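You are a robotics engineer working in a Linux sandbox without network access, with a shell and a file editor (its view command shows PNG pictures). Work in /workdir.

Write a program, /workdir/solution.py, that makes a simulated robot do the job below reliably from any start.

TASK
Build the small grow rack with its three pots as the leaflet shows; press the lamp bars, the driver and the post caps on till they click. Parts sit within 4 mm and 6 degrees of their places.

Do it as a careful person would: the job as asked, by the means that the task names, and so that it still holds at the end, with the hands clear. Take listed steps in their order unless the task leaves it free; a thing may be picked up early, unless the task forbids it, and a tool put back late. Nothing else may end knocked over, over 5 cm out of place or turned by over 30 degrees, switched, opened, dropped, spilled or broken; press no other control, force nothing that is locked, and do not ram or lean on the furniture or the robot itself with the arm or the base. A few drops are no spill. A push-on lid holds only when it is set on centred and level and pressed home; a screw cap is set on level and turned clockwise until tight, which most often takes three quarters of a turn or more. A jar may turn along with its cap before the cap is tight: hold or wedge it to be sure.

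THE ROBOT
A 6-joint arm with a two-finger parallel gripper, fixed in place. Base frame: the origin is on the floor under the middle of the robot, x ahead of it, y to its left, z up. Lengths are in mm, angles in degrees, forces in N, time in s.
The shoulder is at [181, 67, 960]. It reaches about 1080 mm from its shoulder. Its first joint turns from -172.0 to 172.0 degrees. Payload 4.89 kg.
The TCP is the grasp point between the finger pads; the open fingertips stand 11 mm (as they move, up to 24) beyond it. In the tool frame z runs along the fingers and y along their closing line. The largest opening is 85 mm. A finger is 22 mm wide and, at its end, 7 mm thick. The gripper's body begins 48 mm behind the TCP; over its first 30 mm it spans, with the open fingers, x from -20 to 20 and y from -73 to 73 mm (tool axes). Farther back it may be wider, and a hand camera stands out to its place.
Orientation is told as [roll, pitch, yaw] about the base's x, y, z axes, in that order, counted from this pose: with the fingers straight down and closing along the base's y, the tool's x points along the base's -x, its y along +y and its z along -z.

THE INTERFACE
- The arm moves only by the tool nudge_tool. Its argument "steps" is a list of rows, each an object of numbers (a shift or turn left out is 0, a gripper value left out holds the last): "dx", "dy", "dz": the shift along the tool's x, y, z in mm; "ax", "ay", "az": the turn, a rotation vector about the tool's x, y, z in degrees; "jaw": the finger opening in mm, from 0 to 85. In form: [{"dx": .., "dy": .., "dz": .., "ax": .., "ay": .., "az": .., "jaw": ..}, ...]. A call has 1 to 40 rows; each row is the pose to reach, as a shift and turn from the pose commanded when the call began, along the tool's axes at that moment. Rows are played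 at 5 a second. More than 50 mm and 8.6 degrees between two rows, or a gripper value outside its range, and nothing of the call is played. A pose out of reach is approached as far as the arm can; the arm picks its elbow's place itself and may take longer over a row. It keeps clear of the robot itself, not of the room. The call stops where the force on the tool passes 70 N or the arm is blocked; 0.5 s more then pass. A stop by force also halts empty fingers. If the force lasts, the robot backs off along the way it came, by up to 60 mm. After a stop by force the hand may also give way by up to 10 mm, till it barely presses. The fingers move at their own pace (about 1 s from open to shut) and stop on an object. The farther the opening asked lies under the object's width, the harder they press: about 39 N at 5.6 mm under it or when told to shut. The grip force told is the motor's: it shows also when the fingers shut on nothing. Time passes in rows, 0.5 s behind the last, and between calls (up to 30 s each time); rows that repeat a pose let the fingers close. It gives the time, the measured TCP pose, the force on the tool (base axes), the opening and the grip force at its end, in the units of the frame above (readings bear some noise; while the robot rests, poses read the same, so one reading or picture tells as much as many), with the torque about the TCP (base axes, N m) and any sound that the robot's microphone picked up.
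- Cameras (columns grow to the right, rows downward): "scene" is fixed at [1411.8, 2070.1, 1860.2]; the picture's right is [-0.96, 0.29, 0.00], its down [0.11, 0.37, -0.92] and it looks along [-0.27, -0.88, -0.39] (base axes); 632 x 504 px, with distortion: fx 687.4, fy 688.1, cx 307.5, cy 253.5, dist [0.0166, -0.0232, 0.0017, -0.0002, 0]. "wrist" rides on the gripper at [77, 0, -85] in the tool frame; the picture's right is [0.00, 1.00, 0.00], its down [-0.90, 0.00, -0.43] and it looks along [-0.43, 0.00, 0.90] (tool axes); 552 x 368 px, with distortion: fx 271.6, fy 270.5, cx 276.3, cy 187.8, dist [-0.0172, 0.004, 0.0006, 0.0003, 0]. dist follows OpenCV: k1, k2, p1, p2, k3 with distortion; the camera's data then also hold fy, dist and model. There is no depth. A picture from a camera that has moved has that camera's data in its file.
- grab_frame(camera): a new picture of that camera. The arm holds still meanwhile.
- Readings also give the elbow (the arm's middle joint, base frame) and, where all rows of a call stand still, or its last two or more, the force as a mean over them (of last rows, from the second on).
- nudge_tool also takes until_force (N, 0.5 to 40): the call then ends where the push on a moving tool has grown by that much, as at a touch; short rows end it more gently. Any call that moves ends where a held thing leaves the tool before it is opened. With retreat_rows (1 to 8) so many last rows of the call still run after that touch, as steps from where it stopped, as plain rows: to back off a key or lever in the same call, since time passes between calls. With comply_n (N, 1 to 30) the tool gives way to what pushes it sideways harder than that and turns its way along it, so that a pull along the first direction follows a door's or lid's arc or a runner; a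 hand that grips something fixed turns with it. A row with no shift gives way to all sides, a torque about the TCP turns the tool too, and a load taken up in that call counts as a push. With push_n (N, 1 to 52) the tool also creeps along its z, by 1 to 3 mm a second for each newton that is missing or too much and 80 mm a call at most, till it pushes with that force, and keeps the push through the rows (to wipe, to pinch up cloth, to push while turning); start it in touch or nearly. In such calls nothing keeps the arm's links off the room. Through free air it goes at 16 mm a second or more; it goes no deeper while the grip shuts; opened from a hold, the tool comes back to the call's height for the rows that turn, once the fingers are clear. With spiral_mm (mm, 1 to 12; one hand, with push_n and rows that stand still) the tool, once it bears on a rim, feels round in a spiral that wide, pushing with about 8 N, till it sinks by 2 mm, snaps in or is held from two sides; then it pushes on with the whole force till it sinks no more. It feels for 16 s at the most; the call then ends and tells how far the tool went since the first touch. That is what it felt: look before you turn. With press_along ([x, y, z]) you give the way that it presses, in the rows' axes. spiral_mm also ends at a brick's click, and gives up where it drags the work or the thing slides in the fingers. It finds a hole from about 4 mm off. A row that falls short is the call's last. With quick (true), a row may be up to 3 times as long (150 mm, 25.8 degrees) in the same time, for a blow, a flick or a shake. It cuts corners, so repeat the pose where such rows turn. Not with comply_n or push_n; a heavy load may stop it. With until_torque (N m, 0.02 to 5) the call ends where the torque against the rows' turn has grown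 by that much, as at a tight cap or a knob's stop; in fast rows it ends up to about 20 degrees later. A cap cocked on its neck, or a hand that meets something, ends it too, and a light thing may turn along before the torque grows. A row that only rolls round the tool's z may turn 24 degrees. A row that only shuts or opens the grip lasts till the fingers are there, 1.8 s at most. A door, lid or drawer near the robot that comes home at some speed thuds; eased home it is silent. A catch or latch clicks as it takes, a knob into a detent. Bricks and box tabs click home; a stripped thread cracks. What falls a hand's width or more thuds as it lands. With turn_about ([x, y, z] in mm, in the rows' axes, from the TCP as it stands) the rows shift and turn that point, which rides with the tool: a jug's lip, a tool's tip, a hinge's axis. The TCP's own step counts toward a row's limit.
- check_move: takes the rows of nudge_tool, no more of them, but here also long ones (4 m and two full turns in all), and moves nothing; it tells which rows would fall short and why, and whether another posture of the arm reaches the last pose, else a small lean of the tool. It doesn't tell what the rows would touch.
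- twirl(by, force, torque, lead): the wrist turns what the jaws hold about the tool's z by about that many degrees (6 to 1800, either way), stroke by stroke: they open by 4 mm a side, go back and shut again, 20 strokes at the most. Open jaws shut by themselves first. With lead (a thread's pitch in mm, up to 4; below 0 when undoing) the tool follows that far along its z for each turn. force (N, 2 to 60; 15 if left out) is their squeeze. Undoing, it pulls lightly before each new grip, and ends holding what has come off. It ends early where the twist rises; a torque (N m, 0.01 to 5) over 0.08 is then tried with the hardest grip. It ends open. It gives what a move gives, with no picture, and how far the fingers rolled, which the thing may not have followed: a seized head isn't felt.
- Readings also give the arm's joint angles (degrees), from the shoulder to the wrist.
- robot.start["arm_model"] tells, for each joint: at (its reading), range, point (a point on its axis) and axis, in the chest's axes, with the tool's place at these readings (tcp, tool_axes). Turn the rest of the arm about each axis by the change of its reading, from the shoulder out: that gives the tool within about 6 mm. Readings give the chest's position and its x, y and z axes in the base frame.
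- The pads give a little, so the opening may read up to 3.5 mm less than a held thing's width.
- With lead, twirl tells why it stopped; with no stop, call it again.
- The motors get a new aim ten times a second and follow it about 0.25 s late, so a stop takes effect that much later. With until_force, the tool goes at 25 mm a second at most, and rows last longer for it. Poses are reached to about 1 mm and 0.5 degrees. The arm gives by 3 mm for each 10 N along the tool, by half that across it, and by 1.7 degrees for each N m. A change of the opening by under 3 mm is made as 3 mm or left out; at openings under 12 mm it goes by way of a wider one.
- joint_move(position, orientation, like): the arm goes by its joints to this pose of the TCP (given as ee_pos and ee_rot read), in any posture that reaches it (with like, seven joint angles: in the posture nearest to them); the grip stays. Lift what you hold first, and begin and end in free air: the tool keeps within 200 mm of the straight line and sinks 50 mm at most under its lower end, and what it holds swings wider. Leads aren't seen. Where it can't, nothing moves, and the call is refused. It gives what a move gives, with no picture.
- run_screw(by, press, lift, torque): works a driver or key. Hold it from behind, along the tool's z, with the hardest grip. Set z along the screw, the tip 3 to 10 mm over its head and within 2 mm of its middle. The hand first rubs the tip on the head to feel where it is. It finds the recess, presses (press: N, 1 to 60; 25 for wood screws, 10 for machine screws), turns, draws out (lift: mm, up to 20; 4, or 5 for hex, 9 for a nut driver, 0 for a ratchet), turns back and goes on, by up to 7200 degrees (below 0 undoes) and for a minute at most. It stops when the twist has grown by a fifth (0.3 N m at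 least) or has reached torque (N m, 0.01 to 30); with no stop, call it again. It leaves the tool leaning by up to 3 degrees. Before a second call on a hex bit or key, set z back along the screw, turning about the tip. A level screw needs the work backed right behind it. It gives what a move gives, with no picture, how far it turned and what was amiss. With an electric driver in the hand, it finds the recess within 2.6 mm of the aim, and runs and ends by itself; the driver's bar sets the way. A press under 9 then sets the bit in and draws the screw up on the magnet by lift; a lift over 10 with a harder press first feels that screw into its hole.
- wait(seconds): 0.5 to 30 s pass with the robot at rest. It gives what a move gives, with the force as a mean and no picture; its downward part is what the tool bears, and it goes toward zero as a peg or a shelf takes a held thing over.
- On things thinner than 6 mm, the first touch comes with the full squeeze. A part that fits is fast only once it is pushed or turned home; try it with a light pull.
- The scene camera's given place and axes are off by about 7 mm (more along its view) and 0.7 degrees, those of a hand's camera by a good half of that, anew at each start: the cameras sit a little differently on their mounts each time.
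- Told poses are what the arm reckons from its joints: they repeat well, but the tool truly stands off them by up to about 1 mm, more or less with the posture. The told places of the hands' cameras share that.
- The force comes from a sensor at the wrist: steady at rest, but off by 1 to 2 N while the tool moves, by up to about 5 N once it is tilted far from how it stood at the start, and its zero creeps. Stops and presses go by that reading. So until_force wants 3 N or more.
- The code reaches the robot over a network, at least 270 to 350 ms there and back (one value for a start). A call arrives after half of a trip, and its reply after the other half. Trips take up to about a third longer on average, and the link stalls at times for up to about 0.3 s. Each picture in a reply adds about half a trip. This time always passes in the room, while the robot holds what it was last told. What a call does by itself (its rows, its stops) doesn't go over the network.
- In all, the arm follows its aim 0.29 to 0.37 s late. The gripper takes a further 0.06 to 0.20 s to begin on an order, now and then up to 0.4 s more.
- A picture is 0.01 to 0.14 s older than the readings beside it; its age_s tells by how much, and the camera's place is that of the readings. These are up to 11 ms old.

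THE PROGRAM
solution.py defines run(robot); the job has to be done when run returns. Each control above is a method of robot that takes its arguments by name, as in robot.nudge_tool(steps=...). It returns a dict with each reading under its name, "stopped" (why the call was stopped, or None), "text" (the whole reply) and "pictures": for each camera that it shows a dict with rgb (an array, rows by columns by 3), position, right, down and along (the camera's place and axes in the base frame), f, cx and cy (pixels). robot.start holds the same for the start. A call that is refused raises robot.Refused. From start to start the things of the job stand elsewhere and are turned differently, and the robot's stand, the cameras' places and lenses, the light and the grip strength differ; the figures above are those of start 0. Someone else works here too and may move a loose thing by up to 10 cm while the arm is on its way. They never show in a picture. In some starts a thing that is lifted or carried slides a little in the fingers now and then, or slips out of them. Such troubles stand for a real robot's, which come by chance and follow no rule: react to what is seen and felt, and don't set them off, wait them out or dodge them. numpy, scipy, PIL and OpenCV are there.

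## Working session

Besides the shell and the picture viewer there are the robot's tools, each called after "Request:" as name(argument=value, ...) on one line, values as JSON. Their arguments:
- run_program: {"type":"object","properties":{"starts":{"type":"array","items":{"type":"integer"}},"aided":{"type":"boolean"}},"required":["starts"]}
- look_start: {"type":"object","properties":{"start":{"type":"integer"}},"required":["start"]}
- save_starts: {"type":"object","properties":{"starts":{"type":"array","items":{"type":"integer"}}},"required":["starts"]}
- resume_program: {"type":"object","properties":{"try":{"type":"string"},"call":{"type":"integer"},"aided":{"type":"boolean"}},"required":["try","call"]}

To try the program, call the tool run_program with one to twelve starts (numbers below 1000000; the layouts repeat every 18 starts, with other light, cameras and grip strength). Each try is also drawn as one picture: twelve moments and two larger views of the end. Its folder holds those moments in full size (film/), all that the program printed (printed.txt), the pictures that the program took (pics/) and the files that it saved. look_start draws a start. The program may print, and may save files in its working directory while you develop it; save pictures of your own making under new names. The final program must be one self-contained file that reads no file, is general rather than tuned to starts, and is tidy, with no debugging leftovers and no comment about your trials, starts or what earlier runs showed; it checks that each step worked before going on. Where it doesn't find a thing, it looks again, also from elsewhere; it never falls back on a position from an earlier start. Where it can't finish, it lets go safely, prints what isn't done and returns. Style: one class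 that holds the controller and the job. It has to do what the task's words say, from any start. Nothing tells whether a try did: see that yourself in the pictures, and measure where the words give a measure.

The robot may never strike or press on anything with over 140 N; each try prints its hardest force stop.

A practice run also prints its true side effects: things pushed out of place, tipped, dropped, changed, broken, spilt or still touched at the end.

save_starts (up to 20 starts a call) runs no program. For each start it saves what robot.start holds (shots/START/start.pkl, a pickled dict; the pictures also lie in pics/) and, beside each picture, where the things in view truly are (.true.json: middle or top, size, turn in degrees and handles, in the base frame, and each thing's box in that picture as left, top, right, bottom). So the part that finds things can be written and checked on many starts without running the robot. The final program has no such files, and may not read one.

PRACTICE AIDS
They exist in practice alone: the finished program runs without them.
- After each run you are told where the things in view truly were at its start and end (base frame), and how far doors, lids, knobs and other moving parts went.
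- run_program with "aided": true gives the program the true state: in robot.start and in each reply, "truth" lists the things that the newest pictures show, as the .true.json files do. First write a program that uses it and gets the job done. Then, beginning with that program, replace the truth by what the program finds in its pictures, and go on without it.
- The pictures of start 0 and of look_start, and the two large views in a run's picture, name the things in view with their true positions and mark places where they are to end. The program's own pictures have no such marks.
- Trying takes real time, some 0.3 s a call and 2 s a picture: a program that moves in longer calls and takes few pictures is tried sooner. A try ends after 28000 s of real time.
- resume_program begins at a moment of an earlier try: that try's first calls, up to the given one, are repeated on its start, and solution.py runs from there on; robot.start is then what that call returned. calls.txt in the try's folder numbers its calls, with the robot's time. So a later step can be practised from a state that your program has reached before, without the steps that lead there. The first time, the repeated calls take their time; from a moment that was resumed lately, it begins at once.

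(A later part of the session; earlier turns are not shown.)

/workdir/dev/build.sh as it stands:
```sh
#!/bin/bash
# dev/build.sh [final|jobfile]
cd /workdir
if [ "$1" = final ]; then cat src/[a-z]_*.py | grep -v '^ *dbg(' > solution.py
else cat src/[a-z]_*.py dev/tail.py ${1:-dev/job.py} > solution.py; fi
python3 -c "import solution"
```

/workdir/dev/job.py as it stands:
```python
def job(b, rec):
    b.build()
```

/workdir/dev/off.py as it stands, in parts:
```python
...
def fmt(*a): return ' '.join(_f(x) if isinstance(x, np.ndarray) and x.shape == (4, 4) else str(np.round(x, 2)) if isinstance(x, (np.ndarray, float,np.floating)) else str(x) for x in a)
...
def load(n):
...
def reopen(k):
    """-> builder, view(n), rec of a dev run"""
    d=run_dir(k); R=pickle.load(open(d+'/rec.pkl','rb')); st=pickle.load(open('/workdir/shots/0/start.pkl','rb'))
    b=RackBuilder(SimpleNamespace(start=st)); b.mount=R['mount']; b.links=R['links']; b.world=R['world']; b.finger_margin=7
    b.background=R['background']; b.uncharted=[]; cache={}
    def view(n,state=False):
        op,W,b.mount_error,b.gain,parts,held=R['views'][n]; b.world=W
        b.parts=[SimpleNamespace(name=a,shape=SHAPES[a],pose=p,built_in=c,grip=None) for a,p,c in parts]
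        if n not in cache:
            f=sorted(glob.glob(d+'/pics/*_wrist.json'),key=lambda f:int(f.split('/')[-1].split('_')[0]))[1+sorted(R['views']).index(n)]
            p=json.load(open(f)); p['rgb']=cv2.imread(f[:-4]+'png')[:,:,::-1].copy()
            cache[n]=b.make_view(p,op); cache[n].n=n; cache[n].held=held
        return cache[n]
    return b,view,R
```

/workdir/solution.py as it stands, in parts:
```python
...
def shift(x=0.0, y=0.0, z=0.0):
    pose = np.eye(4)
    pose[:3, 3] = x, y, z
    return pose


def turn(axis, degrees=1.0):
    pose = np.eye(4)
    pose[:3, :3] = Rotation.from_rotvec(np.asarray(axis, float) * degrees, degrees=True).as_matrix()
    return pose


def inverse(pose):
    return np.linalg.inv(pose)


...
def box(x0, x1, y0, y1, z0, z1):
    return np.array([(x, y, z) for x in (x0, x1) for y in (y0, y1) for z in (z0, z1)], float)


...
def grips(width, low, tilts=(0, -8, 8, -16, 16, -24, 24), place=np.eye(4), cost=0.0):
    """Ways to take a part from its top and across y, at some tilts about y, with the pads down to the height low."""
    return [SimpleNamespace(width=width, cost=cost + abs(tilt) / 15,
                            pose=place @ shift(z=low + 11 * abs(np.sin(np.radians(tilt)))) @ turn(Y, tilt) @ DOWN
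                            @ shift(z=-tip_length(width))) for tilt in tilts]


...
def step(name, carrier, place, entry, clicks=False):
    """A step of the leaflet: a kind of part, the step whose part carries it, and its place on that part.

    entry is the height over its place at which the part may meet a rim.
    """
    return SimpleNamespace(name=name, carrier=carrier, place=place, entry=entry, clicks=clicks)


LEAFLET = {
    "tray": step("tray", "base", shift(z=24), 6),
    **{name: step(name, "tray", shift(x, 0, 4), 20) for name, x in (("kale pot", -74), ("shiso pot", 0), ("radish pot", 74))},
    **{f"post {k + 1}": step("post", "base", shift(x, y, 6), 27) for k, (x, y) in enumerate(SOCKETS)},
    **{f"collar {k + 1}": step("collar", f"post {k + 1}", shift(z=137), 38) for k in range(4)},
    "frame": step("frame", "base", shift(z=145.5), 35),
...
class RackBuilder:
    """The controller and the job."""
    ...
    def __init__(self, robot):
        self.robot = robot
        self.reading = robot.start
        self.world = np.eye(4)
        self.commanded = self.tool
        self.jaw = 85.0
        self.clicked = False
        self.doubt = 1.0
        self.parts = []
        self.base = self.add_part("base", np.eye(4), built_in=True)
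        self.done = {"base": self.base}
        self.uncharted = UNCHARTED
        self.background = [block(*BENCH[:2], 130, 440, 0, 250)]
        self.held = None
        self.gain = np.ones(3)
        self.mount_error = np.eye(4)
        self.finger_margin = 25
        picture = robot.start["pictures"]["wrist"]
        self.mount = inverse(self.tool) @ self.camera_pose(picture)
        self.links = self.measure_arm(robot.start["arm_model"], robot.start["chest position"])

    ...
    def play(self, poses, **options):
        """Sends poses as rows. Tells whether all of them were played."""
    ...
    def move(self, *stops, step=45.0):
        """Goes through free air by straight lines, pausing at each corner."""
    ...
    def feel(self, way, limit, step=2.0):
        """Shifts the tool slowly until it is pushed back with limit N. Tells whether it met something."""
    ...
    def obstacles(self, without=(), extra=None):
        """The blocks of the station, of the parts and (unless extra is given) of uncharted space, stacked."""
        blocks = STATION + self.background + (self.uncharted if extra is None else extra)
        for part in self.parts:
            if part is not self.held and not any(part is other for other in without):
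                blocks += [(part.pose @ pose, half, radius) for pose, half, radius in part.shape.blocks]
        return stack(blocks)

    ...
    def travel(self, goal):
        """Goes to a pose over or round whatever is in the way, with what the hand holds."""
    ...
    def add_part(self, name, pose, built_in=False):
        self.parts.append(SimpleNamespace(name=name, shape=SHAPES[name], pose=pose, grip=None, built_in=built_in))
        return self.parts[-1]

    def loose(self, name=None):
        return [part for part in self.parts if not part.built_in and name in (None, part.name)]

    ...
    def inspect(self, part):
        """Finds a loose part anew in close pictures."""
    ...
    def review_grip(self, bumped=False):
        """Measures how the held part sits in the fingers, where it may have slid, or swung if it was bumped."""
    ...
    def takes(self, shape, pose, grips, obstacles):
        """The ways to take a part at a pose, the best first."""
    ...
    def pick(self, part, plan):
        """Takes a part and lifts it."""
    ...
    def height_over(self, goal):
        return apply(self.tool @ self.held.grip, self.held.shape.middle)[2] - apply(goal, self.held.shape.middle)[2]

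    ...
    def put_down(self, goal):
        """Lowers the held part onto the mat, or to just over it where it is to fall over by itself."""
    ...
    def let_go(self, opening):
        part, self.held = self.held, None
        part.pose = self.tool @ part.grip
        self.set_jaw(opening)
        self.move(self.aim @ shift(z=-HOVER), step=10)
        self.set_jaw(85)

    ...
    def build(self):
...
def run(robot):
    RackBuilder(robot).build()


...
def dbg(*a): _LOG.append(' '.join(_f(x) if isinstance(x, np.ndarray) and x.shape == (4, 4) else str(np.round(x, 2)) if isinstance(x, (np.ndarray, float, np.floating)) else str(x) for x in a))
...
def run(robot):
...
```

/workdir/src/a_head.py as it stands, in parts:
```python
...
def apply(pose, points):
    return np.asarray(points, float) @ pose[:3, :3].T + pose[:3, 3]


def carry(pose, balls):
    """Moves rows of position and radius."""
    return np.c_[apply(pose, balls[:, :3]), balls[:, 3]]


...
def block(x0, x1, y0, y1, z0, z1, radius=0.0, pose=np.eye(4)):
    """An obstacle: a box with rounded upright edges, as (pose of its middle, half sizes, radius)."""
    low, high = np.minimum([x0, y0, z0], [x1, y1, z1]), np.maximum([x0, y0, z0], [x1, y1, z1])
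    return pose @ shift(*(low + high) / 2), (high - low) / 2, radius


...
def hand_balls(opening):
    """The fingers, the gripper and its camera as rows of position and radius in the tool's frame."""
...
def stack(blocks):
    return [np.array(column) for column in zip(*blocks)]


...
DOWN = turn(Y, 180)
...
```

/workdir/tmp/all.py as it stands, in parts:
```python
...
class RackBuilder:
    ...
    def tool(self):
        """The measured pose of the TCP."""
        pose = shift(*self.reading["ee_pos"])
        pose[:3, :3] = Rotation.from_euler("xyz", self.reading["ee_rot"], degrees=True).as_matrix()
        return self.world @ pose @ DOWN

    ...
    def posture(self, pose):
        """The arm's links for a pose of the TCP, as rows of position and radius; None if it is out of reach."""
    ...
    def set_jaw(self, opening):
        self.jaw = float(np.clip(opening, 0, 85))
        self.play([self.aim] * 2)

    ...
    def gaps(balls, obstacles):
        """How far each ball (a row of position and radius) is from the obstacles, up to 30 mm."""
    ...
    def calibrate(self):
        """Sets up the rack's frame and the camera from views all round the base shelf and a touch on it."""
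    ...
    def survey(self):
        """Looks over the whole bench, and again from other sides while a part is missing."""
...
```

```bash
cd /workdir && cat > dev/res.py <<'E'
# dev/res.py RUN PIC jobfile : builds solution.py for resume_program with the builder's state at picture PIC (resume at a nudge call)
import sys,pickle,base64,glob,subprocess
d=sorted(glob.glob(f'/workdir/runs/{sys.argv[1]}*'))[-1]; R=pickle.load(open(d+'/rec.pkl','rb'))
S=dict(view=R['views'][int(sys.argv[2])],mount=R['mount'],links=vars(R['links']),background=R['background'])
def plain(x):
    import numpy as np
    if isinstance(x,np.ndarray): return 'np.array('+repr(x.tolist())+')'
    if isinstance(x,dict): return '{'+','.join(repr(k)+':'+plain(v) for k,v in x.items())+'}'
    if isinstance(x,(list,tuple)): return ('[%s]' if isinstance(x,list) else '(%s,)')%','.join(map(plain,x))
    if isinstance(x,(np.floating,np.integer)): return repr(float(x))
    return repr(x)
open('/workdir/tmp/job_res.py','w').write('STATE='+plain(S)+'''
def _init(self, robot):
    self.robot = robot; self.reading = robot.start; self.world = np.eye(4)
    S = STATE; op, W, err, gain, parts, held = S['view']
    pic = dict(position=[0,0,0], right=[1,0,0], down=[0,1,0], along=[0,0,1])
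    self.measure_arm = lambda *a: SimpleNamespace(**S['links'])
    robot.start = dict(robot.start, pictures=dict(wrist=pic), arm_model=None); robot.start['chest position'] = None
    _old_init(self, robot)
    self.world, self.mount_error, self.gain, self.mount, self.background = W, err, gain, S['mount'], S['background']
    self.finger_margin = 7; self.uncharted = []; self.parts = []
    self.jaw = 0.0 if robot.start['gripper_force'] > 10 else robot.start['width']
    for n, p, c in parts: self.add_part(n, p, c)
    self.base = self.parts[0]; self.done = {'base': self.base}
    for label, st in LEAFLET.items():
        if st.carrier in self.done:
            c = self.done[st.carrier].pose; g = (c if c[0, 0] > 0 else c @ turn(Z, 180)) @ st.place
            for p in self.parts:
                if p.built_in and p.name == st.name and np.linalg.norm(p.pose[:3, 3] - g[:3, 3]) < 12: self.done[label] = p
    self.calibrate = lambda: None
_old_init = RackBuilder.__init__; RackBuilder.__init__ = _init
'''+open(sys.argv[3]).read())
subprocess.run(['/workdir/dev/build.sh','tmp/job_res.py'])
E
cat > tmp/j1.py <<'E'
def job(b, rec):
    part = b.loose('driver')[0]; step = LEAFLET['driver']
    goal = b.done['frame'].pose; goal = (goal if goal[0, 0] > 0 else goal @ turn(Z, 180)) @ step.place
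    for grips_ in (part.shape.grips[:7], part.shape.grips[14:]):
        b.inspect(part)
        plan = b.plan(part, b.takes(part.shape, part.pose, grips_, b.obstacles([part])), [goal], 31)
        b.pick(part, plan); end = plan.end
        b.travel(shift(z=31) @ end @ inverse(part.grip))
        for dx, dy in [(0, 0), (0, 1), (0, 2), (0, -1), (0, -2), (1, 0), (2, 0), (-1, 0), (-2, 0), (0, 2.51), (0, -2.51), (2.01, 2), (-2.01, -2)]:
            b.review_grip(True)
            b.move(shift(dx, dy, 12) @ end @ inverse(part.grip), step=10)
            f0, t0 = b.force, b.world[:3, :3] @ b.reading['torque']
            b.feel(-18 * Z, 6, 1.5)
            dbg('DOWN', dx, dy, inverse(goal) @ b.tool @ part.grip, b.force - f0, np.round(1000 * (b.world[:3, :3] @ b.reading['torque'] - t0)))
            if b.height_over(goal) > 4 and max(abs(dx), abs(dy)) > 2:
                b.play([b.aim] * 2, push_n=8, spiral_mm=4); b.commanded = inverse(b.world) @ b.tool
                dbg('SPIRAL', inverse(goal) @ b.tool @ part.grip)
            b.move(shift(z=14 - b.height_over(goal)) @ b.aim, step=8)
        b.put_down(plan.start); b.let_go(plan.opening)
E
python3 dev/res.py 020_start13 400 tmp/j1.py && grep -n "#39[6-9]" runs/020_start13/log.txt | cut -c1-120
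```

```text
579:  #396 t963.3 n2  [-0.7 -34.5 190.4|0.7 -0.2 0.2] w 35.9 g 0.1 F [ 1.  -0.7 -0.7]
580:  #397 t965.7 n7  [-0.7 -36.6 234.3|-0.0 -0.1 0.2] w 35.9 g 0.0 F [ 1.1 -0.9 -0.7]
581:  #398 t967.9 n2  [-0.7 -36.6 234.2|-0.0 -0.1 0.2] w 84.8 g 0.1 F [ 0.9 -1.2 -0.5]
583:  #399 t972.0 n15  [213.5 79.4 82.6|0.2 5.4 64.9] w 84.8 g 0.1 F [ 0.9 -0.6  0.1]
```

Request:
resume_program(try="020_start13", call=398)

```text
start 13: the program ran to its end; ended at 1378 s after 155 calls; force stops 0; side effects: rack frame is still touched; picture: runs/021_start13/film.png
truly, at the start (base frame, mm): drip tray middle [346.0, -580.0, 758.0], turned -45.0 degrees; kale pot middle [481.0, -573.0, 780.0], turned -138.0 degrees; shiso pot middle [354.0, -445.0, 780.0], turned -135.0 degrees; radish pot middle [417.0, -509.0, 780.0], turned -132.0 degrees; chrome post middle [711.0, -95.0, 835.0], turned -135.0 degrees; tapered collar middle [365.0, -342.0, 758.0], turned -124.0 degrees; chrome post middle [757.0, -141.0, 835.0], turned -135.0 degrees; tapered collar middle [465.0, -370.0, 758.0], turned -34.0 degrees; chrome post middle [803.0, -187.0, 835.0], turned -135.0 degrees; tapered collar middle [461.0, -444.0, 758.0], turned -135.0 degrees; chrome post middle [849.0, -233.0, 835.0], turned -135.0 degrees; tapered collar middle [503.0, -486.0, 758.0], turned -135.0 degrees; lamp frame middle [909.0, -52.0, 760.0], turned 148.0 degrees; lamp bar middle [559.0, -247.0, 763.0], turned -135.0 degrees; lamp bar middle [520.0, -209.0, 763.0], turned -135.0 degrees; clip-on driver middle [552.0, -537.0, 762.0], turned -45.0 degrees
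truly, at the end (base frame, mm): drip tray middle [650.0, -339.0, 782.0], turned -135.0 degrees; kale pot middle [701.0, -287.0, 808.0], turned -135.0 degrees; shiso pot middle [649.0, -339.0, 808.0], turned 135.0 degrees; radish pot middle [598.0, -391.0, 808.0], turned 135.0 degrees; chrome post middle [702.0, -199.0, 842.0], turned -122.0 degrees; chrome post middle [511.0, -389.0, 842.0], turned -123.0 degrees; chrome post middle [790.0, -287.0, 842.0], turned -120.0 degrees; chrome post middle [598.0, -477.0, 842.0], turned -120.0 degrees; tapered collar middle [598.0, -476.0, 902.0], turned -135.0 degrees; lamp frame middle [650.0, -336.0, 907.0], turned 45.0 degrees; lamp bar middle [676.0, -361.0, 920.0], turned 45.0 degrees; lamp bar middle [625.0, -310.0, 920.0], turned 45.0 degrees; clip-on driver middle [550.0, -537.0, 762.0], turned -44.0 degrees; post cap middle [434.0, -342.0, 756.0], turned 114.0 degrees; post cap middle [314.0, -362.0, 756.0], turned 147.0 degrees; post cap middle [634.0, -53.0, 756.0], turned -25.0 degrees
```

```bash
cd /workdir && grep -E "^(GRIP|DOWN|SPIRAL|PLAN|INSP|Trace|  File|[A-Za-z.]*Error|.*Failed)|spiral|heard" runs/021*/log.txt | cut -c1-260 | sed -e 's/\[ */[/g; s/  */ /g' | grep -v '^GRIP' ; grep ^GRIP runs/021*/log.txt | cut -c13-60 | tr '\n' ';' | sed -e 's/\[ */[/g; s/  */ /g'
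```

```text
INSPECT driver [209.7 70.3 -0.1|-0.0 0.0 90.1]
PLAN 2.73 [-0.0 -0.0 26.8|180.0 0.0 -90.0] [209.7 70.3 -0.1|-0.0 0.0 90.1] [-0.3 -0.3 163.5|-0.0 -0.0 0.1] 76 76
DOWN 0 0 [-0.4 0.7 2.7|0.1 -0.1 0.2] [-0.07 -0.07 1.3 ] [7. 7. -0.]
DOWN 0 1 [0.0 1.2 2.8|-0.0 0.0 0.1] [-0.28 -0.14 1.1 ] [-28. 14. 10.]
DOWN 0 2 [-0.5 1.8 2.8|-0.0 -0.0 -0.4] [0.28 -0.71 1.4 ] [-0. 57. 20.]
DOWN 0 -1 [0.4 -0.7 7.3|0.1 -0.1 0.1] [0.42 0. 1.4 ] [-21. 49. -0.]
DOWN 0 -2 [0.3 -2.2 7.8|-0.2 -0.0 0.1] [0.42 -0.28 1.2 ] [7. 35. 10.]
DOWN 1 0 [0.9 0.7 2.7|-0.0 -0.1 -0.4] [-0.85 -0.28 0.9 ] [35. -49. 0.]
DOWN 2 0 [1.9 0.3 7.2|-0.0 -0.3 0.2] [-0. 0.42 1.4 ] [-57. -14. 10.]
DOWN -1 0 [-0.6 0.8 2.6|0.3 -0.0 0.2] [0.42 0.28 1.3 ] [-71. 57. 10.]
DOWN -2 0 [-1.1 0.2 2.7|-0.4 0.0 -0.2] [0.78 0.5 1.6 ] [-14. 14. -0.]
DOWN 0 2.51 [0.0 3.6 6.7|0.4 -0.0 0.2] [-0.99 0.14 1.6 ] [-35. -148. 10.]
 #55 t1089.1 n2 {'push_n': 8, 'spiral_mm': 4} [-3.4 -0.9 194.4|0.1 0.6 90.0] w 60.1 g 35.5 F [3.6 -1.3 5.8] the tool went since the first touch: [-1.2, 5.4, -4.1]
SPIRAL [-3.2 -1.7 2.6|-0.5 0.1 0.0]
DOWN 0 -2.51 [-0.3 -1.5 3.4|-0.1 0.2 0.1] [0.64 0.64 1.7 ] [-35. 35. 20.]
DOWN 2.01 2 [1.7 2.5 7.6|0.2 -0.1 0.1] [0.35 0.35 1.6 ] [-14. 99. -0.]
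 #64 t1119.1 n2 {'push_n': 8, 'spiral_mm': 4} [-2.8 0.7 194.4|-0.1 0.4 89.9] w 60.1 g 35.2 F [2.2 -1.2 5.9] the tool went since the first touch: [1.9, 4.8, -4.2]
SPIRAL [-2.5 -0.2 3.3|-0.5 -0.1 -0.1]
DOWN -2.01 -2 [-2.0 -1.8 7.2|0.0 -0.1 -0.1] [0.14 -0.14 0.7 ] [28. 28. -0.]
 #69 t1142.5 n2 {'push_n': 8, 'spiral_mm': 4} [3.9 5.6 194.2|0.1 0.5 90.0] w 60.1 g 35.5 F [-3.2 -3.6 7.2] the tool went since the first touch: [0.2, -9.2, -4.5]
SPIRAL [4.0 4.8 2.6|-0.5 0.2 -0.1]
INSPECT driver [210.5 70.3 -0.0|0.0 0.0 90.4]
PLAN 4.49 [3.2 0.0 42.1|180.0 -8.0 180.0] [210.5 70.3 -0.0|0.0 0.0 90.4] [-0.3 -0.3 163.5|-0.0 -0.0 0.1] 46 46
DOWN 0 0 [0.0 0.3 2.1|-0.2 -0.0 -0.1] [-0. 0.14 0.3 ] [-35. 7. -0.]
DOWN 0 1 [0.2 0.6 2.0|-0.0 -0.2 -0.2] [-0.07 -0.07 1.5 ] [14. 0. 10.]
DOWN 0 2 [0.4 1.7 2.1|-0.0 -0.2 -0.2] [-0.14 -0.99 1.7 ] [71. -28. 30.]
DOWN 0 -1 [-0.0 0.0 2.1|-0.0 -0.2 -0.1] [-0.57 0.42 2.1 ] [28. -127. 20.]
DOWN 0 -2 [0.4 -0.8 1.8|0.3 0.1 0.3] [-0.35 0.78 1.6 ] [-14. -85. -10.]
DOWN 1 0 [1.0 0.2 1.6|-0.1 -0.2 -0.2] [-0.64 0.35 1.4 ] [-64. -92. 30.]
DOWN 2 0 [1.9 0.3 2.1|-0.0 -0.2 -0.2] [-0.28 0.42 2.2 ] [-57. -28. 40.]
DOWN -1 0 [0.2 0.2 2.0|-0.0 -0.2 0.3] [-0.42 -0.42 1.9 ] [50. -120. 0.]
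DOWN -2 0 [-2.4 0.1 6.3|0.1 0.0 -0.2] [0.57 0.57 1.1 ] [-57. 57. -0.]
DOWN 0 2.51 [-0.5 3.1 6.8|0.0 0.0 -0.2] [0.14 -0.42 1.6 ] [71. 0. -10.]
 #132 t1287.3 n2 {'push_n': 8, 'spiral_mm': 4} [5.8 -1.8 211.9|-0.0 8.0 -0.1] w 30.0 g 36.0 F [-1.8 1.6 7.9] the tool went since the first touch: [-5.8, 0.2, -4.5]
SPIRAL [3.3 -1.3 2.0|0.0 0.0 -0.3]
DOWN 0 -2.51 [0.5 -2.9 6.4|-0.3 -0.2 -0.4] [-0.28 0.28 1.6 ] [-99. -57. -10.]
 #137 t1310.8 n2 {'push_n': 8, 'spiral_mm': 4} [2.9 -2.7 211.9|0.1 7.9 0.6] w 30.0 g 35.9 F [2.1 1.8 6.7] the tool went since the first touch: [-0.5, -0.7, -4.4]
SPIRAL [0.4 -2.1 2.1|0.1 -0.1 0.4]
DOWN 2.01 2 [1.5 1.3 5.6|-0.1 -0.1 -0.1] [0.21 0.07 0.6 ] [-106. 35. 20.]
 #142 t1334.2 n2 {'push_n': 8, 'spiral_mm': 4} [0.2 4.5 212.0|-0.2 7.8 0.1] w 30.0 g 36.2 F [2. -3.3 5.5] the tool went since the first touch: [4.8, 0.2, -3.1]
SPIRAL [-2.1 4.9 2.2|-0.2 -0.2 -0.1]
DOWN -2.01 -2 [-2.1 -1.8 6.6|-0.1 -0.1 -0.1] [1.06 -0.07 1.3 ] [-28. 141. -0.]
 #147 t1357.6 n2 {'push_n': 8, 'spiral_mm': 4} [1.2 -3.9 215.9|0.3 8.4 1.2] w 30.0 g 35.6 F [0.4 2.1 5.7] the tool went since the first touch: [-1.8, 0.5, -0.2]
SPIRAL [-1.6 -3.1 6.1|0.3 0.4 1.0]
[-0.08 0.23 0.11] [-0.15 -0.05 0.13] [0.94 ;[0.37 0.11 1.82] [0.01 -0.12 -0.02] [0.99 0.88 ;[0.51 0.14 1.42] [-0.08 0.02 0.05] [0.94 0.84 ;[0.43 0.16 1.67] [-0.04 -0.06 0.01] [0.97 0.88 ;[0.43 0.13 1.7 ] [-0.02 -0.07 -0.01] [1. 0.88 ;[0.61 0.13 0.91] [-0.03 0.16 0.01] [0.98 0.82 ;[0.43 0.13 1.73] [-0.01 -0.08 -0.02] [1. 0.88 ;[0.45 0.14 1.68] [0.03 -0.06 -0.04] [0.99 0.87 ;[0.43 0.14 1.72] [0.07 -0.07 -0.08] [0.96 0.84 ;[0.52 0.04 1.44] [0.12 0.01 -0.13] [0.97 0.86 ;[0.41 0.09 1.75] [0.05 -0.08 -0.07] [0.99 0.87 ;[0.59 0.05 1.03] [0.06 0.13 -0.08] [0.98 0.88 ;[0.57 0.07 1.11] [0.07 0.1 -0.09] [1. 0.87 ;[0.45 0.13 1.59] [-0.02 -0.04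 -0.02] [0.99 0.87 ;[-0.85 0.46 4.83] [-0.28 0.17 0.16] [0.77 0.;[-0.33 0.28 -0.17] [0.01 -0.01 0.16] [0.99 0.;[-0.95 0.29 3.99] [-0.06 0.04 0.11] [0.68 0.;[-0.96 0.28 3.98] [-0.09 -0.01 0.13] [0.68 0.;[-0.97 0.29 3.98] [-0.09 0.02 0.1 ] [0.69 0.;[-0.97 0.31 3.99] [-0.07 0. 0.07] [0.68 0.;[-1.02 0.28 4.05] [-0.02 -0.06 0.15] [0.69 0.;[-1.03 0.29 4.05] [-0.04 -0.05 0.13] [0.7 0.;[-0.98 0.29 3.99] [-0.08 -0. 0.12] [0.68 0.;[-0.9 0.29 3.95] [-0.07 -0.06 0.14] [0.69 0.;[-0.98 0.3 3.99] [-0.08 0. 0.1 ] [0.67 0.;[-0.91 0.28 3.97] [-0.05 -0.03 0.15] [0.67 0.;[-0.89 0.34 3.86] [-0.05 -0.02 0.16] [0.72 0.;[-0.93 0.29 3.84] [-0.02 -0.07 0.15] [0.72 0.;[-1.03 0.31 3.92] [-0.03 -0.06 0.12] [0.66 0.;[-1.56 0.43 5.07] [0. -0.14 0.2 ] [0.64 0.;
```

```bash
cd /workdir && grep -E "^  #(52[6-9]|53[0-3]|55[0-6])|^PLAN" runs/020_start13/log.txt | tail -19 | cut -c1-170; python3 - <<'E'
exec(open('dev/off.py').read())
b,view,R=reopen('020_start13')
v=view(528); 
part=[p for p in b.parts if p.name=='cap' and abs(p.pose[0,3]+176)<2][0]
obs=b.obstacles([part])
for d in range(0,61,10):
    P=v.tool@shift(z=d); balls=np.vstack([carry(P,hand_balls(v.opening)),b.posture(P)]); g=b.gaps(balls,obs); k=g.argmin()
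    print(d,fmt(P@DOWN,g[k],balls[k],apply(inverse(P),balls[k,:3])))
E
```

```text
PLAN 1.46 [-0.0 0.0 27.0|180.0 0.0 180.0] [253.9 -221.6 0.0|0.0 -0.0 91.9] [134.8 -62.1 165.6|-0.0 0.0 135.1] 35.6 35.6
PLAN 3.3 [-3.3 0.0 28.3|180.0 8.0 180.0] [-176.0 -40.0 -0.1|-0.0 -0.0 1.2] [-135.4 61.5 165.4|-0.0 0.0 135.1] 35.6 35.6
  #526 t1272.5 n2  [-200.9 -19.4 88.8|-0.1 25.4 139.9] w 35.9 g 0.1 F [ 1.6 -1.6 -0.7]
  #527 t1279.9 n31  [-187.6 -40.5 87.0|-0.2 -8.0 1.4] w 35.9 g 0.1 F [ 1.1 -1.2 -0.6]
  #528 pic
  #529 t1281.9 n2  [-184.9 -40.0 72.8|-0.2 -8.5 1.4] w 35.9 g 0.0 F [ 0.4 -1.   7.1]
  #530 t1283.4 n11 {'until_force': 6} [-184.9 -39.8 71.8|-0.1 -8.4 1.3] w 35.9 g 0.0 F [ 1.  -0.7 -0.9] stopped in row 3: FORCE; 
  #531 t1285.0 n2  [-185.0 -39.8 71.8|-0.1 -8.4 1.3] w 42.0 g 0.1 F [ 1.2 -0.2 -0.5]
  #532 t1287.0 n5  [-193.7 -40.7 131.2|-0.1 -8.4 1.3] w 42.0 g 0.1 F [ 1.6 -1.1 -1.2]
  #533 t1289.2 n2  [-193.7 -40.4 130.7|0.3 -8.1 1.3] w 85.3 g 0.0 F [ 1.4 -0.7 -0.8]
PLAN 3.32 [-3.3 0.0 28.3|180.0 8.0 180.0] [-176.1 -39.8 -0.1|-0.0 -0.0 0.1] [-135.4 61.5 165.4|-0.0 0.0 135.1] 35.6 35.6
  #550 t1331.7 n2  [-200.5 -19.0 89.0|-0.1 25.4 139.9] w 35.7 g 0.0 F [ 1.3 -1.5 -1. ]
  #551 t1339.1 n31  [-187.9 -40.2 87.6|0.1 -8.1 -0.1] w 35.7 g 0.0 F [ 1.6 -0.8 -0.8]
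  #552 pic
  #553 t1341.0 n2  [-185.4 -39.2 73.0|0.1 -8.5 -0.1] w 35.7 g 0.1 F [ 1.5 -1.5  6.8]
  #554 t1344.2 n11 {'until_force': 6} [-180.1 -39.9 27.7|-0.0 -8.1 -0.1] w 35.7 g 0.1 F [ 1.2 -0.2 -0.4]
  #555 t1346.2 n2  [-180.1 -40.0 27.4|-0.0 -8.2 -0.1] w 19.5 g 35.3 F [ 1.3 -0.5 -0.2]
  #556 t1348.5 n7  [-180.0 -39.4 67.0|-0.1 -8.3 0.0] w 19.5 g 36.0 F [ 0.2  0.1 -2.1]
PLAN 1.86 [-0.0 0.0 27.0|180.0 0.0 180.0] [-190.8 -213.7 -0.0|-0.0 0.0 19.4] [-135.2 -62.5 165.5|-0.0 -0.0 45.1] 35.6 35.6
0 [-188.3 -41.2 87.2|-0.2 -8.0 1.4] 24.7 [-203.96  -41.1   198.1    42.  ] [   0.   -0. -112.]
10 [-186.9 -41.2 77.3|-0.2 -8.0 1.4] 18.91 [-202.56  -41.11  188.2    42.  ] [  -0.   -0. -112.]
20 [-185.5 -41.2 67.4|-0.2 -8.0 1.4] 14.31 [-201.16  -41.12  178.3    42.  ] [   0.   -0. -112.]
30 [-184.1 -41.2 57.5|-0.2 -8.0 1.4] 11.22 [-199.76  -41.12  168.4    42.  ] [   0.   -0. -112.]
40 [-182.7 -41.2 47.6|-0.2 -8.0 1.4] 8.99 [-191.01  -16.07   23.42    0.  ] [11.   25.45 22.76]
50 [-181.3 -41.2 37.7|-0.2 -8.0 1.4] 8.34 [-196.96  -41.14  148.59   42.  ] [   0.   -0. -112.]
60 [-179.9 -41.2 27.8|-0.2 -8.0 1.4] 3.62 [-188.21  -16.09    3.62    0.  ] [11.   25.45 22.76]
```

View /workdir/runs/021_start13/film.png

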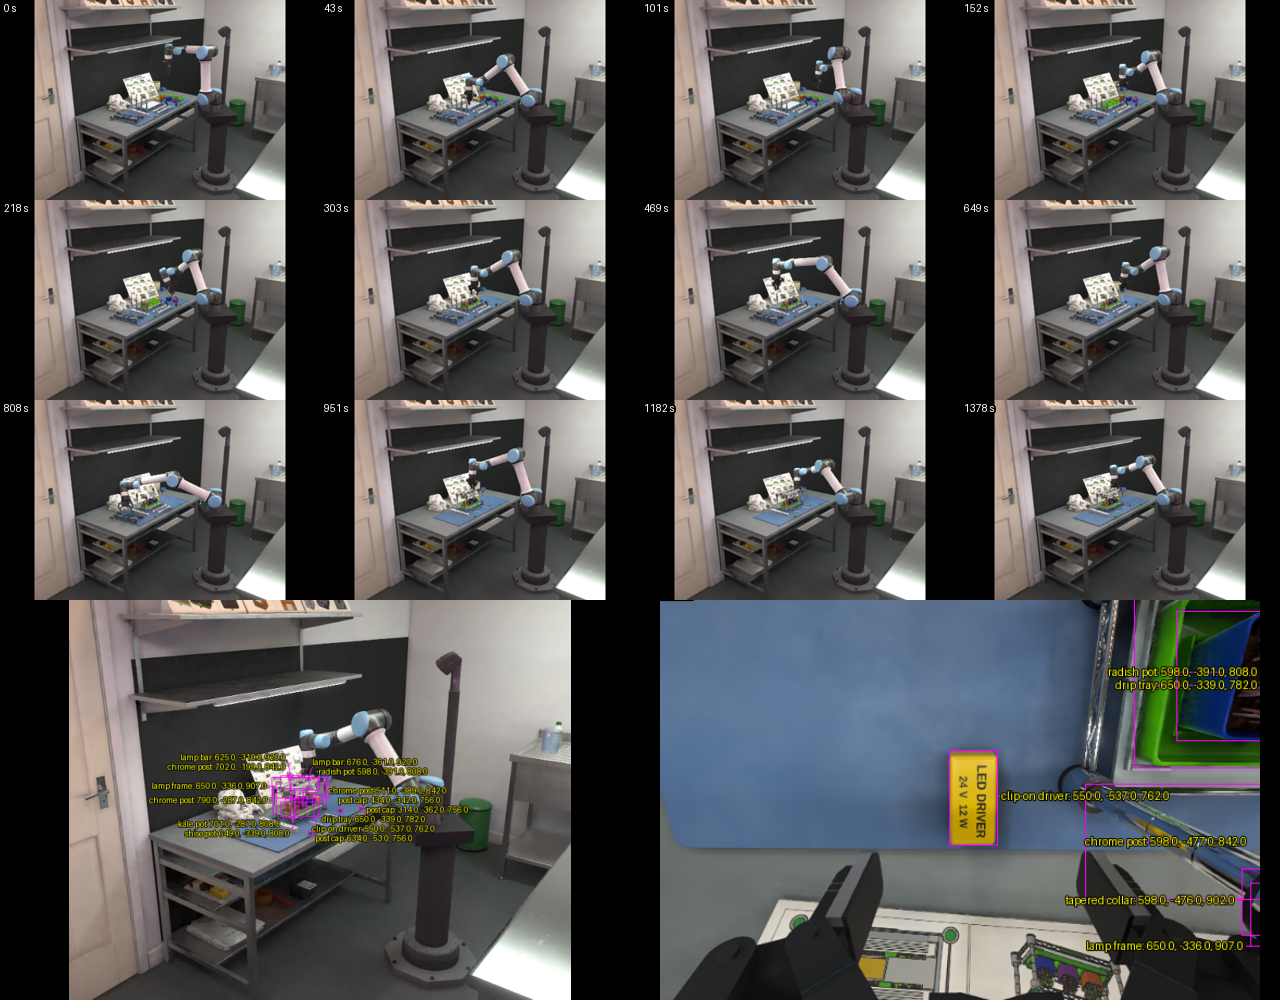

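```bash
cd /workdir && cat > tmp/j2.py <<'E'
def job(b, rec):
    top = b.aim
    for dx, dy in [(0, 0), (4, 0), (8, 0), (12, 0), (0, -6), (0, 8), (-4, 0)]:
        b.move(shift(dx, dy, 0) @ top, step=5)
        hit = b.feel(top[:3, 2] * 45, 3, 1.0)
        dbg('DOWN', dx, dy, hit, b.tool @ DOWN, b.force, b.world[:3, :3] @ b.reading['torque'])
        if hit:
            b.play([b.aim @ shift(z=3)] * 4)
            dbg('DOWN  +3', b.tool @ DOWN, b.force, b.world[:3, :3] @ b.reading['torque'])
        b.move(shift(dx, dy, 0) @ top, step=5)
    b.move(top, step=5)
    b.move(top @ shift(z=18), step=20); dbg('DOWN fast', b.tool @ DOWN, b.force)
    b.play([b.aim] * 3); dbg('DOWN rest', b.tool @ DOWN, b.force)
    b.move(top, step=5)
E
python3 dev/res.py 020_start13 528 tmp/j2.py
```

```text
(no output)
```

Request:
resume_program(try="020_start13", call=527)

```text
start 13: the program ran to its end; ended at 1383 s after 32 calls; force stops 0; side effects: none; picture: runs/022_start13/film.png
truly, at the start (base frame, mm): drip tray middle [346.0, -580.0, 758.0], turned -45.0 degrees; kale pot middle [481.0, -573.0, 780.0], turned -138.0 degrees; shiso pot middle [354.0, -445.0, 780.0], turned -135.0 degrees; radish pot middle [417.0, -509.0, 780.0], turned -132.0 degrees; chrome post middle [711.0, -95.0, 835.0], turned -135.0 degrees; tapered collar middle [365.0, -342.0, 758.0], turned -124.0 degrees; chrome post middle [757.0, -141.0, 835.0], turned -135.0 degrees; tapered collar middle [465.0, -370.0, 758.0], turned -34.0 degrees; chrome post middle [803.0, -187.0, 835.0], turned -135.0 degrees; tapered collar middle [461.0, -444.0, 758.0], turned -135.0 degrees; chrome post middle [849.0, -233.0, 835.0], turned -135.0 degrees; tapered collar middle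 [503.0, -486.0, 758.0], turned -135.0 degrees; lamp frame middle [909.0, -52.0, 760.0], turned 148.0 degrees; lamp bar middle [559.0, -247.0, 763.0], turned -135.0 degrees; lamp bar middle [520.0, -209.0, 763.0], turned -135.0 degrees; clip-on driver middle [552.0, -537.0, 762.0], turned -45.0 degrees
truly, at the end (base frame, mm): drip tray middle [650.0, -339.0, 782.0], turned -135.0 degrees; kale pot middle [701.0, -287.0, 808.0], turned -135.0 degrees; shiso pot middle [649.0, -339.0, 808.0], turned 135.0 degrees; radish pot middle [598.0, -391.0, 808.0], turned 135.0 degrees; chrome post middle [702.0, -200.0, 841.0], turned -135.0 degrees; chrome post middle [511.0, -391.0, 841.0], turned -135.0 degrees; chrome post middle [790.0, -288.0, 841.0], turned -135.0 degrees; chrome post middle [599.0, -479.0, 841.0], turned -135.0 degrees; lamp frame middle [652.0, -339.0, 906.0], turned 45.0 degrees; lamp bar middle [677.0, -364.0, 920.0], turned 45.0 degrees; lamp bar middle [626.0, -314.0, 920.0], turned 45.0 degrees; clip-on driver middle [562.0, -547.0, 762.0], turned -45.0 degrees; post cap middle [434.0, -342.0, 756.0], turned 114.0 degrees; post cap middle [314.0, -362.0, 756.0], turned 147.0 degrees; post cap middle [634.0, -53.0, 756.0], turned -25.0 degrees
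```

```bash
cd /workdir && grep -E "^(DOWN|Trace|  File|[A-Za-z.]*Error|.*Failed)" runs/022*/log.txt | cut -c1-200
```

```text
DOWN 0 0 False [314.2 -284.8 173.8|10.1 4.3 87.8] [ 0.35 -0.64 -0.2 ] [ 0.1   0.01 -0.02]
DOWN 4 0 False [317.9 -284.5 174.4|10.1 4.3 87.8] [ 0.42 -0.14 -0.7 ] [ 0.04  0.06 -0.  ]
DOWN 8 0 False [322.4 -284.5 174.8|10.1 4.3 87.8] [ 0.35 -0.07 -0.8 ] [0.02 0.04 0.01]
DOWN 12 0 False [326.3 -284.8 175.0|10.1 4.3 87.8] [ 0.71 -0.42 -0.4 ] [ 0.08  0.08 -0.02]
DOWN 0 -6 False [314.2 -290.1 174.8|10.1 4.3 87.8] [ 0.42 -0.42 -0.6 ] [ 0.06  0.04 -0.  ]
DOWN 0 8 False [314.8 -276.3 175.2|10.1 4.3 87.8] [ 0.5  -0.78 -0.5 ] [ 0.11  0.04 -0.02]
DOWN -4 0 False [310.2 -284.6 174.0|10.1 4.3 87.8] [ 0.14 -0.28 -0.7 ] [0.06 0.01 0.  ]
DOWN fast [319.0 -283.0 200.8|10.1 4.3 87.8] [ 0.64 -0.49 -0.5 ]
DOWN rest [319.0 -283.1 200.8|10.1 4.3 87.8] [ 0.64 -0.49 -0.8 ]
```

```bash
cd /workdir && cat > tmp/j2.py <<'E'
def job(b, rec):
    b.calibrate(); b.survey()
    b.travel(shift(-215, -200, 230) @ turn(Z, 90) @ DOWN); b.set_jaw(36)
    for yaw in range(-30, 331, 30):
        out = []
        for r in (75, 66, 58, 52, 46):
            P = shift(-215, -130 - r, 205) @ turn(Z, yaw) @ DOWN
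            if b.posture(P) is None or b.posture(shift(z=-160) @ P) is None: continue
            b.move(P)
            hit = b.feel(-163 * Z, 3, 4)
            at = apply(inverse(b.tool), (-215, -130, 174))
            model = b.gaps(carry(b.tool, hand_balls(36)), stack([block(-221, -209, -136, -124, 0, 174, 6)])).min()
            out.append(f"({at[0]:.0f},{at[1]:.0f}):{at[2]:.0f}{'*' if hit else ''} m{model:.0f}")
            b.move(P, step=20)
        dbg('DOWN', yaw, *out)
E
dev/build.sh tmp/j2.py
```

```text
(no output)
```

Request:
run_program(starts=[13])

```text
start 13: the program ran to its end; ended at 912 s after 260 calls; force stops 0; side effects: none; picture: runs/023_start13/film.png
truly, at the start (base frame, mm): drip tray middle [346.0, -580.0, 758.0], turned -45.0 degrees; kale pot middle [481.0, -573.0, 780.0], turned -138.0 degrees; shiso pot middle [354.0, -445.0, 780.0], turned -135.0 degrees; radish pot middle [417.0, -509.0, 780.0], turned -132.0 degrees; chrome post middle [711.0, -95.0, 835.0], turned -135.0 degrees; tapered collar middle [365.0, -342.0, 758.0], turned -124.0 degrees; chrome post middle [757.0, -141.0, 835.0], turned -135.0 degrees; tapered collar middle [465.0, -370.0, 758.0], turned -34.0 degrees; chrome post middle [803.0, -187.0, 835.0], turned -135.0 degrees; tapered collar middle [461.0, -444.0, 758.0], turned -135.0 degrees; chrome post middle [849.0, -233.0, 835.0], turned -135.0 degrees; tapered collar middle [503.0, -486.0, 758.0], turned -135.0 degrees; lamp frame middle [909.0, -52.0, 760.0], turned 148.0 degrees; lamp bar middle [559.0, -247.0, 763.0], turned -135.0 degrees; lamp bar middle [520.0, -209.0, 763.0], turned -135.0 degrees; clip-on driver middle [552.0, -537.0, 762.0], turned -45.0 degrees
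truly, at the end (base frame, mm): drip tray middle [346.0, -580.0, 758.0], turned -45.0 degrees; kale pot middle [481.0, -573.0, 780.0], turned -138.0 degrees; shiso pot middle [354.0, -445.0, 780.0], turned -135.0 degrees; radish pot middle [417.0, -509.0, 780.0], turned -132.0 degrees; chrome post middle [710.0, -95.0, 835.0], turned -146.0 degrees; tapered collar middle [365.0, -342.0, 758.0], turned -124.0 degrees; chrome post middle [757.0, -141.0, 835.0], turned -135.0 degrees; tapered collar middle [465.0, -370.0, 758.0], turned -35.0 degrees; chrome post middle [803.0, -187.0, 835.0], turned -135.0 degrees; tapered collar middle [461.0, -444.0, 758.0], turned -135.0 degrees; chrome post middle [849.0, -233.0, 835.0], turned -135.0 degrees; tapered collar middle [503.0, -487.0, 758.0], turned -135.0 degrees; lamp frame middle [909.0, -52.0, 760.0], turned 148.0 degrees; lamp bar middle [559.0, -247.0, 763.0], turned -135.0 degrees; lamp bar middle [520.0, -209.0, 763.0], turned -135.0 degrees; clip-on driver middle [552.0, -537.0, 762.0], turned -45.0 degrees
```

```bash
cd /workdir && grep -E "^(DOWN|Trace|  File|[A-Za-z.]*Error|.*Failed)" runs/023*/log.txt | cut -c1-200
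```

```text
DOWN -30 (36,65):-132 m15 (32,57):-132 m8 (28,50):-132 m2 (25,45):-132 m-1 (22,40):-127* m-3
DOWN 0 (1,75):-132 m3 (0,67):-100* m-5 (-0,59):-60* m-6 (0,52):-39* m-8 (-1,45):-18* m0
DOWN 30 (-38,65):-132 m16 (-33,57):-132 m9 (-30,50):-132 m4 (-26,44):-132 m0 (-23,40):-127* m-2
DOWN 60 (-66,38):-131 m26 (-57,32):-132 m16 (-51,28):-132 m9 (-45,25):-121* m4 (-40,23):-120* m-2
DOWN 90 (-76,0):-132 m26 (-66,-0):-132 m17 (-58,-1):-120* m9 (-53,-0):-82* m13 (-45,-0):-82* m7
DOWN 120 (-64,-37):-132 m24 (-56,-33):-132 m16 (-50,-28):-132 m8 (-44,-25):-132 m2 (-40,-24):-120* m-2
DOWN 150 (-38,-64):-131 m16 (-32,-57):-132 m8 (-28,-49):-132 m3 (-25,-44):-132 m-1 (-22,-41):-127* m-3
DOWN 180 (-1,-75):-132 m3 (0,-66):-100* m-6 (0,-58):-55* m-5 (-0,-52):-39* m-8 (0,-45):-18* m1
DOWN 210 (38,-65):-132 m16 (33,-56):-132 m8 (28,-50):-132 m3 (26,-45):-132 m-0 (23,-40):-127* m-2
DOWN 240 (64,-38):-132 m2 (57,-33):-132 m3 (51,-28):-132 m0 (46,-26):-132 m-1 (40,-23):-132 m-3
DOWN 270 (75,0):-85* m-7 (67,-0):-89* m-7 (57,0):-104* m-8 (51,0):-106* m-10 (45,-0):-109* m-13
DOWN 300
DOWN 330 (37,65):-131 m16 (33,57):-132 m9 (29,49):-133 m3 (25,45):-132 m-0 (22,40):-127* m-3
```

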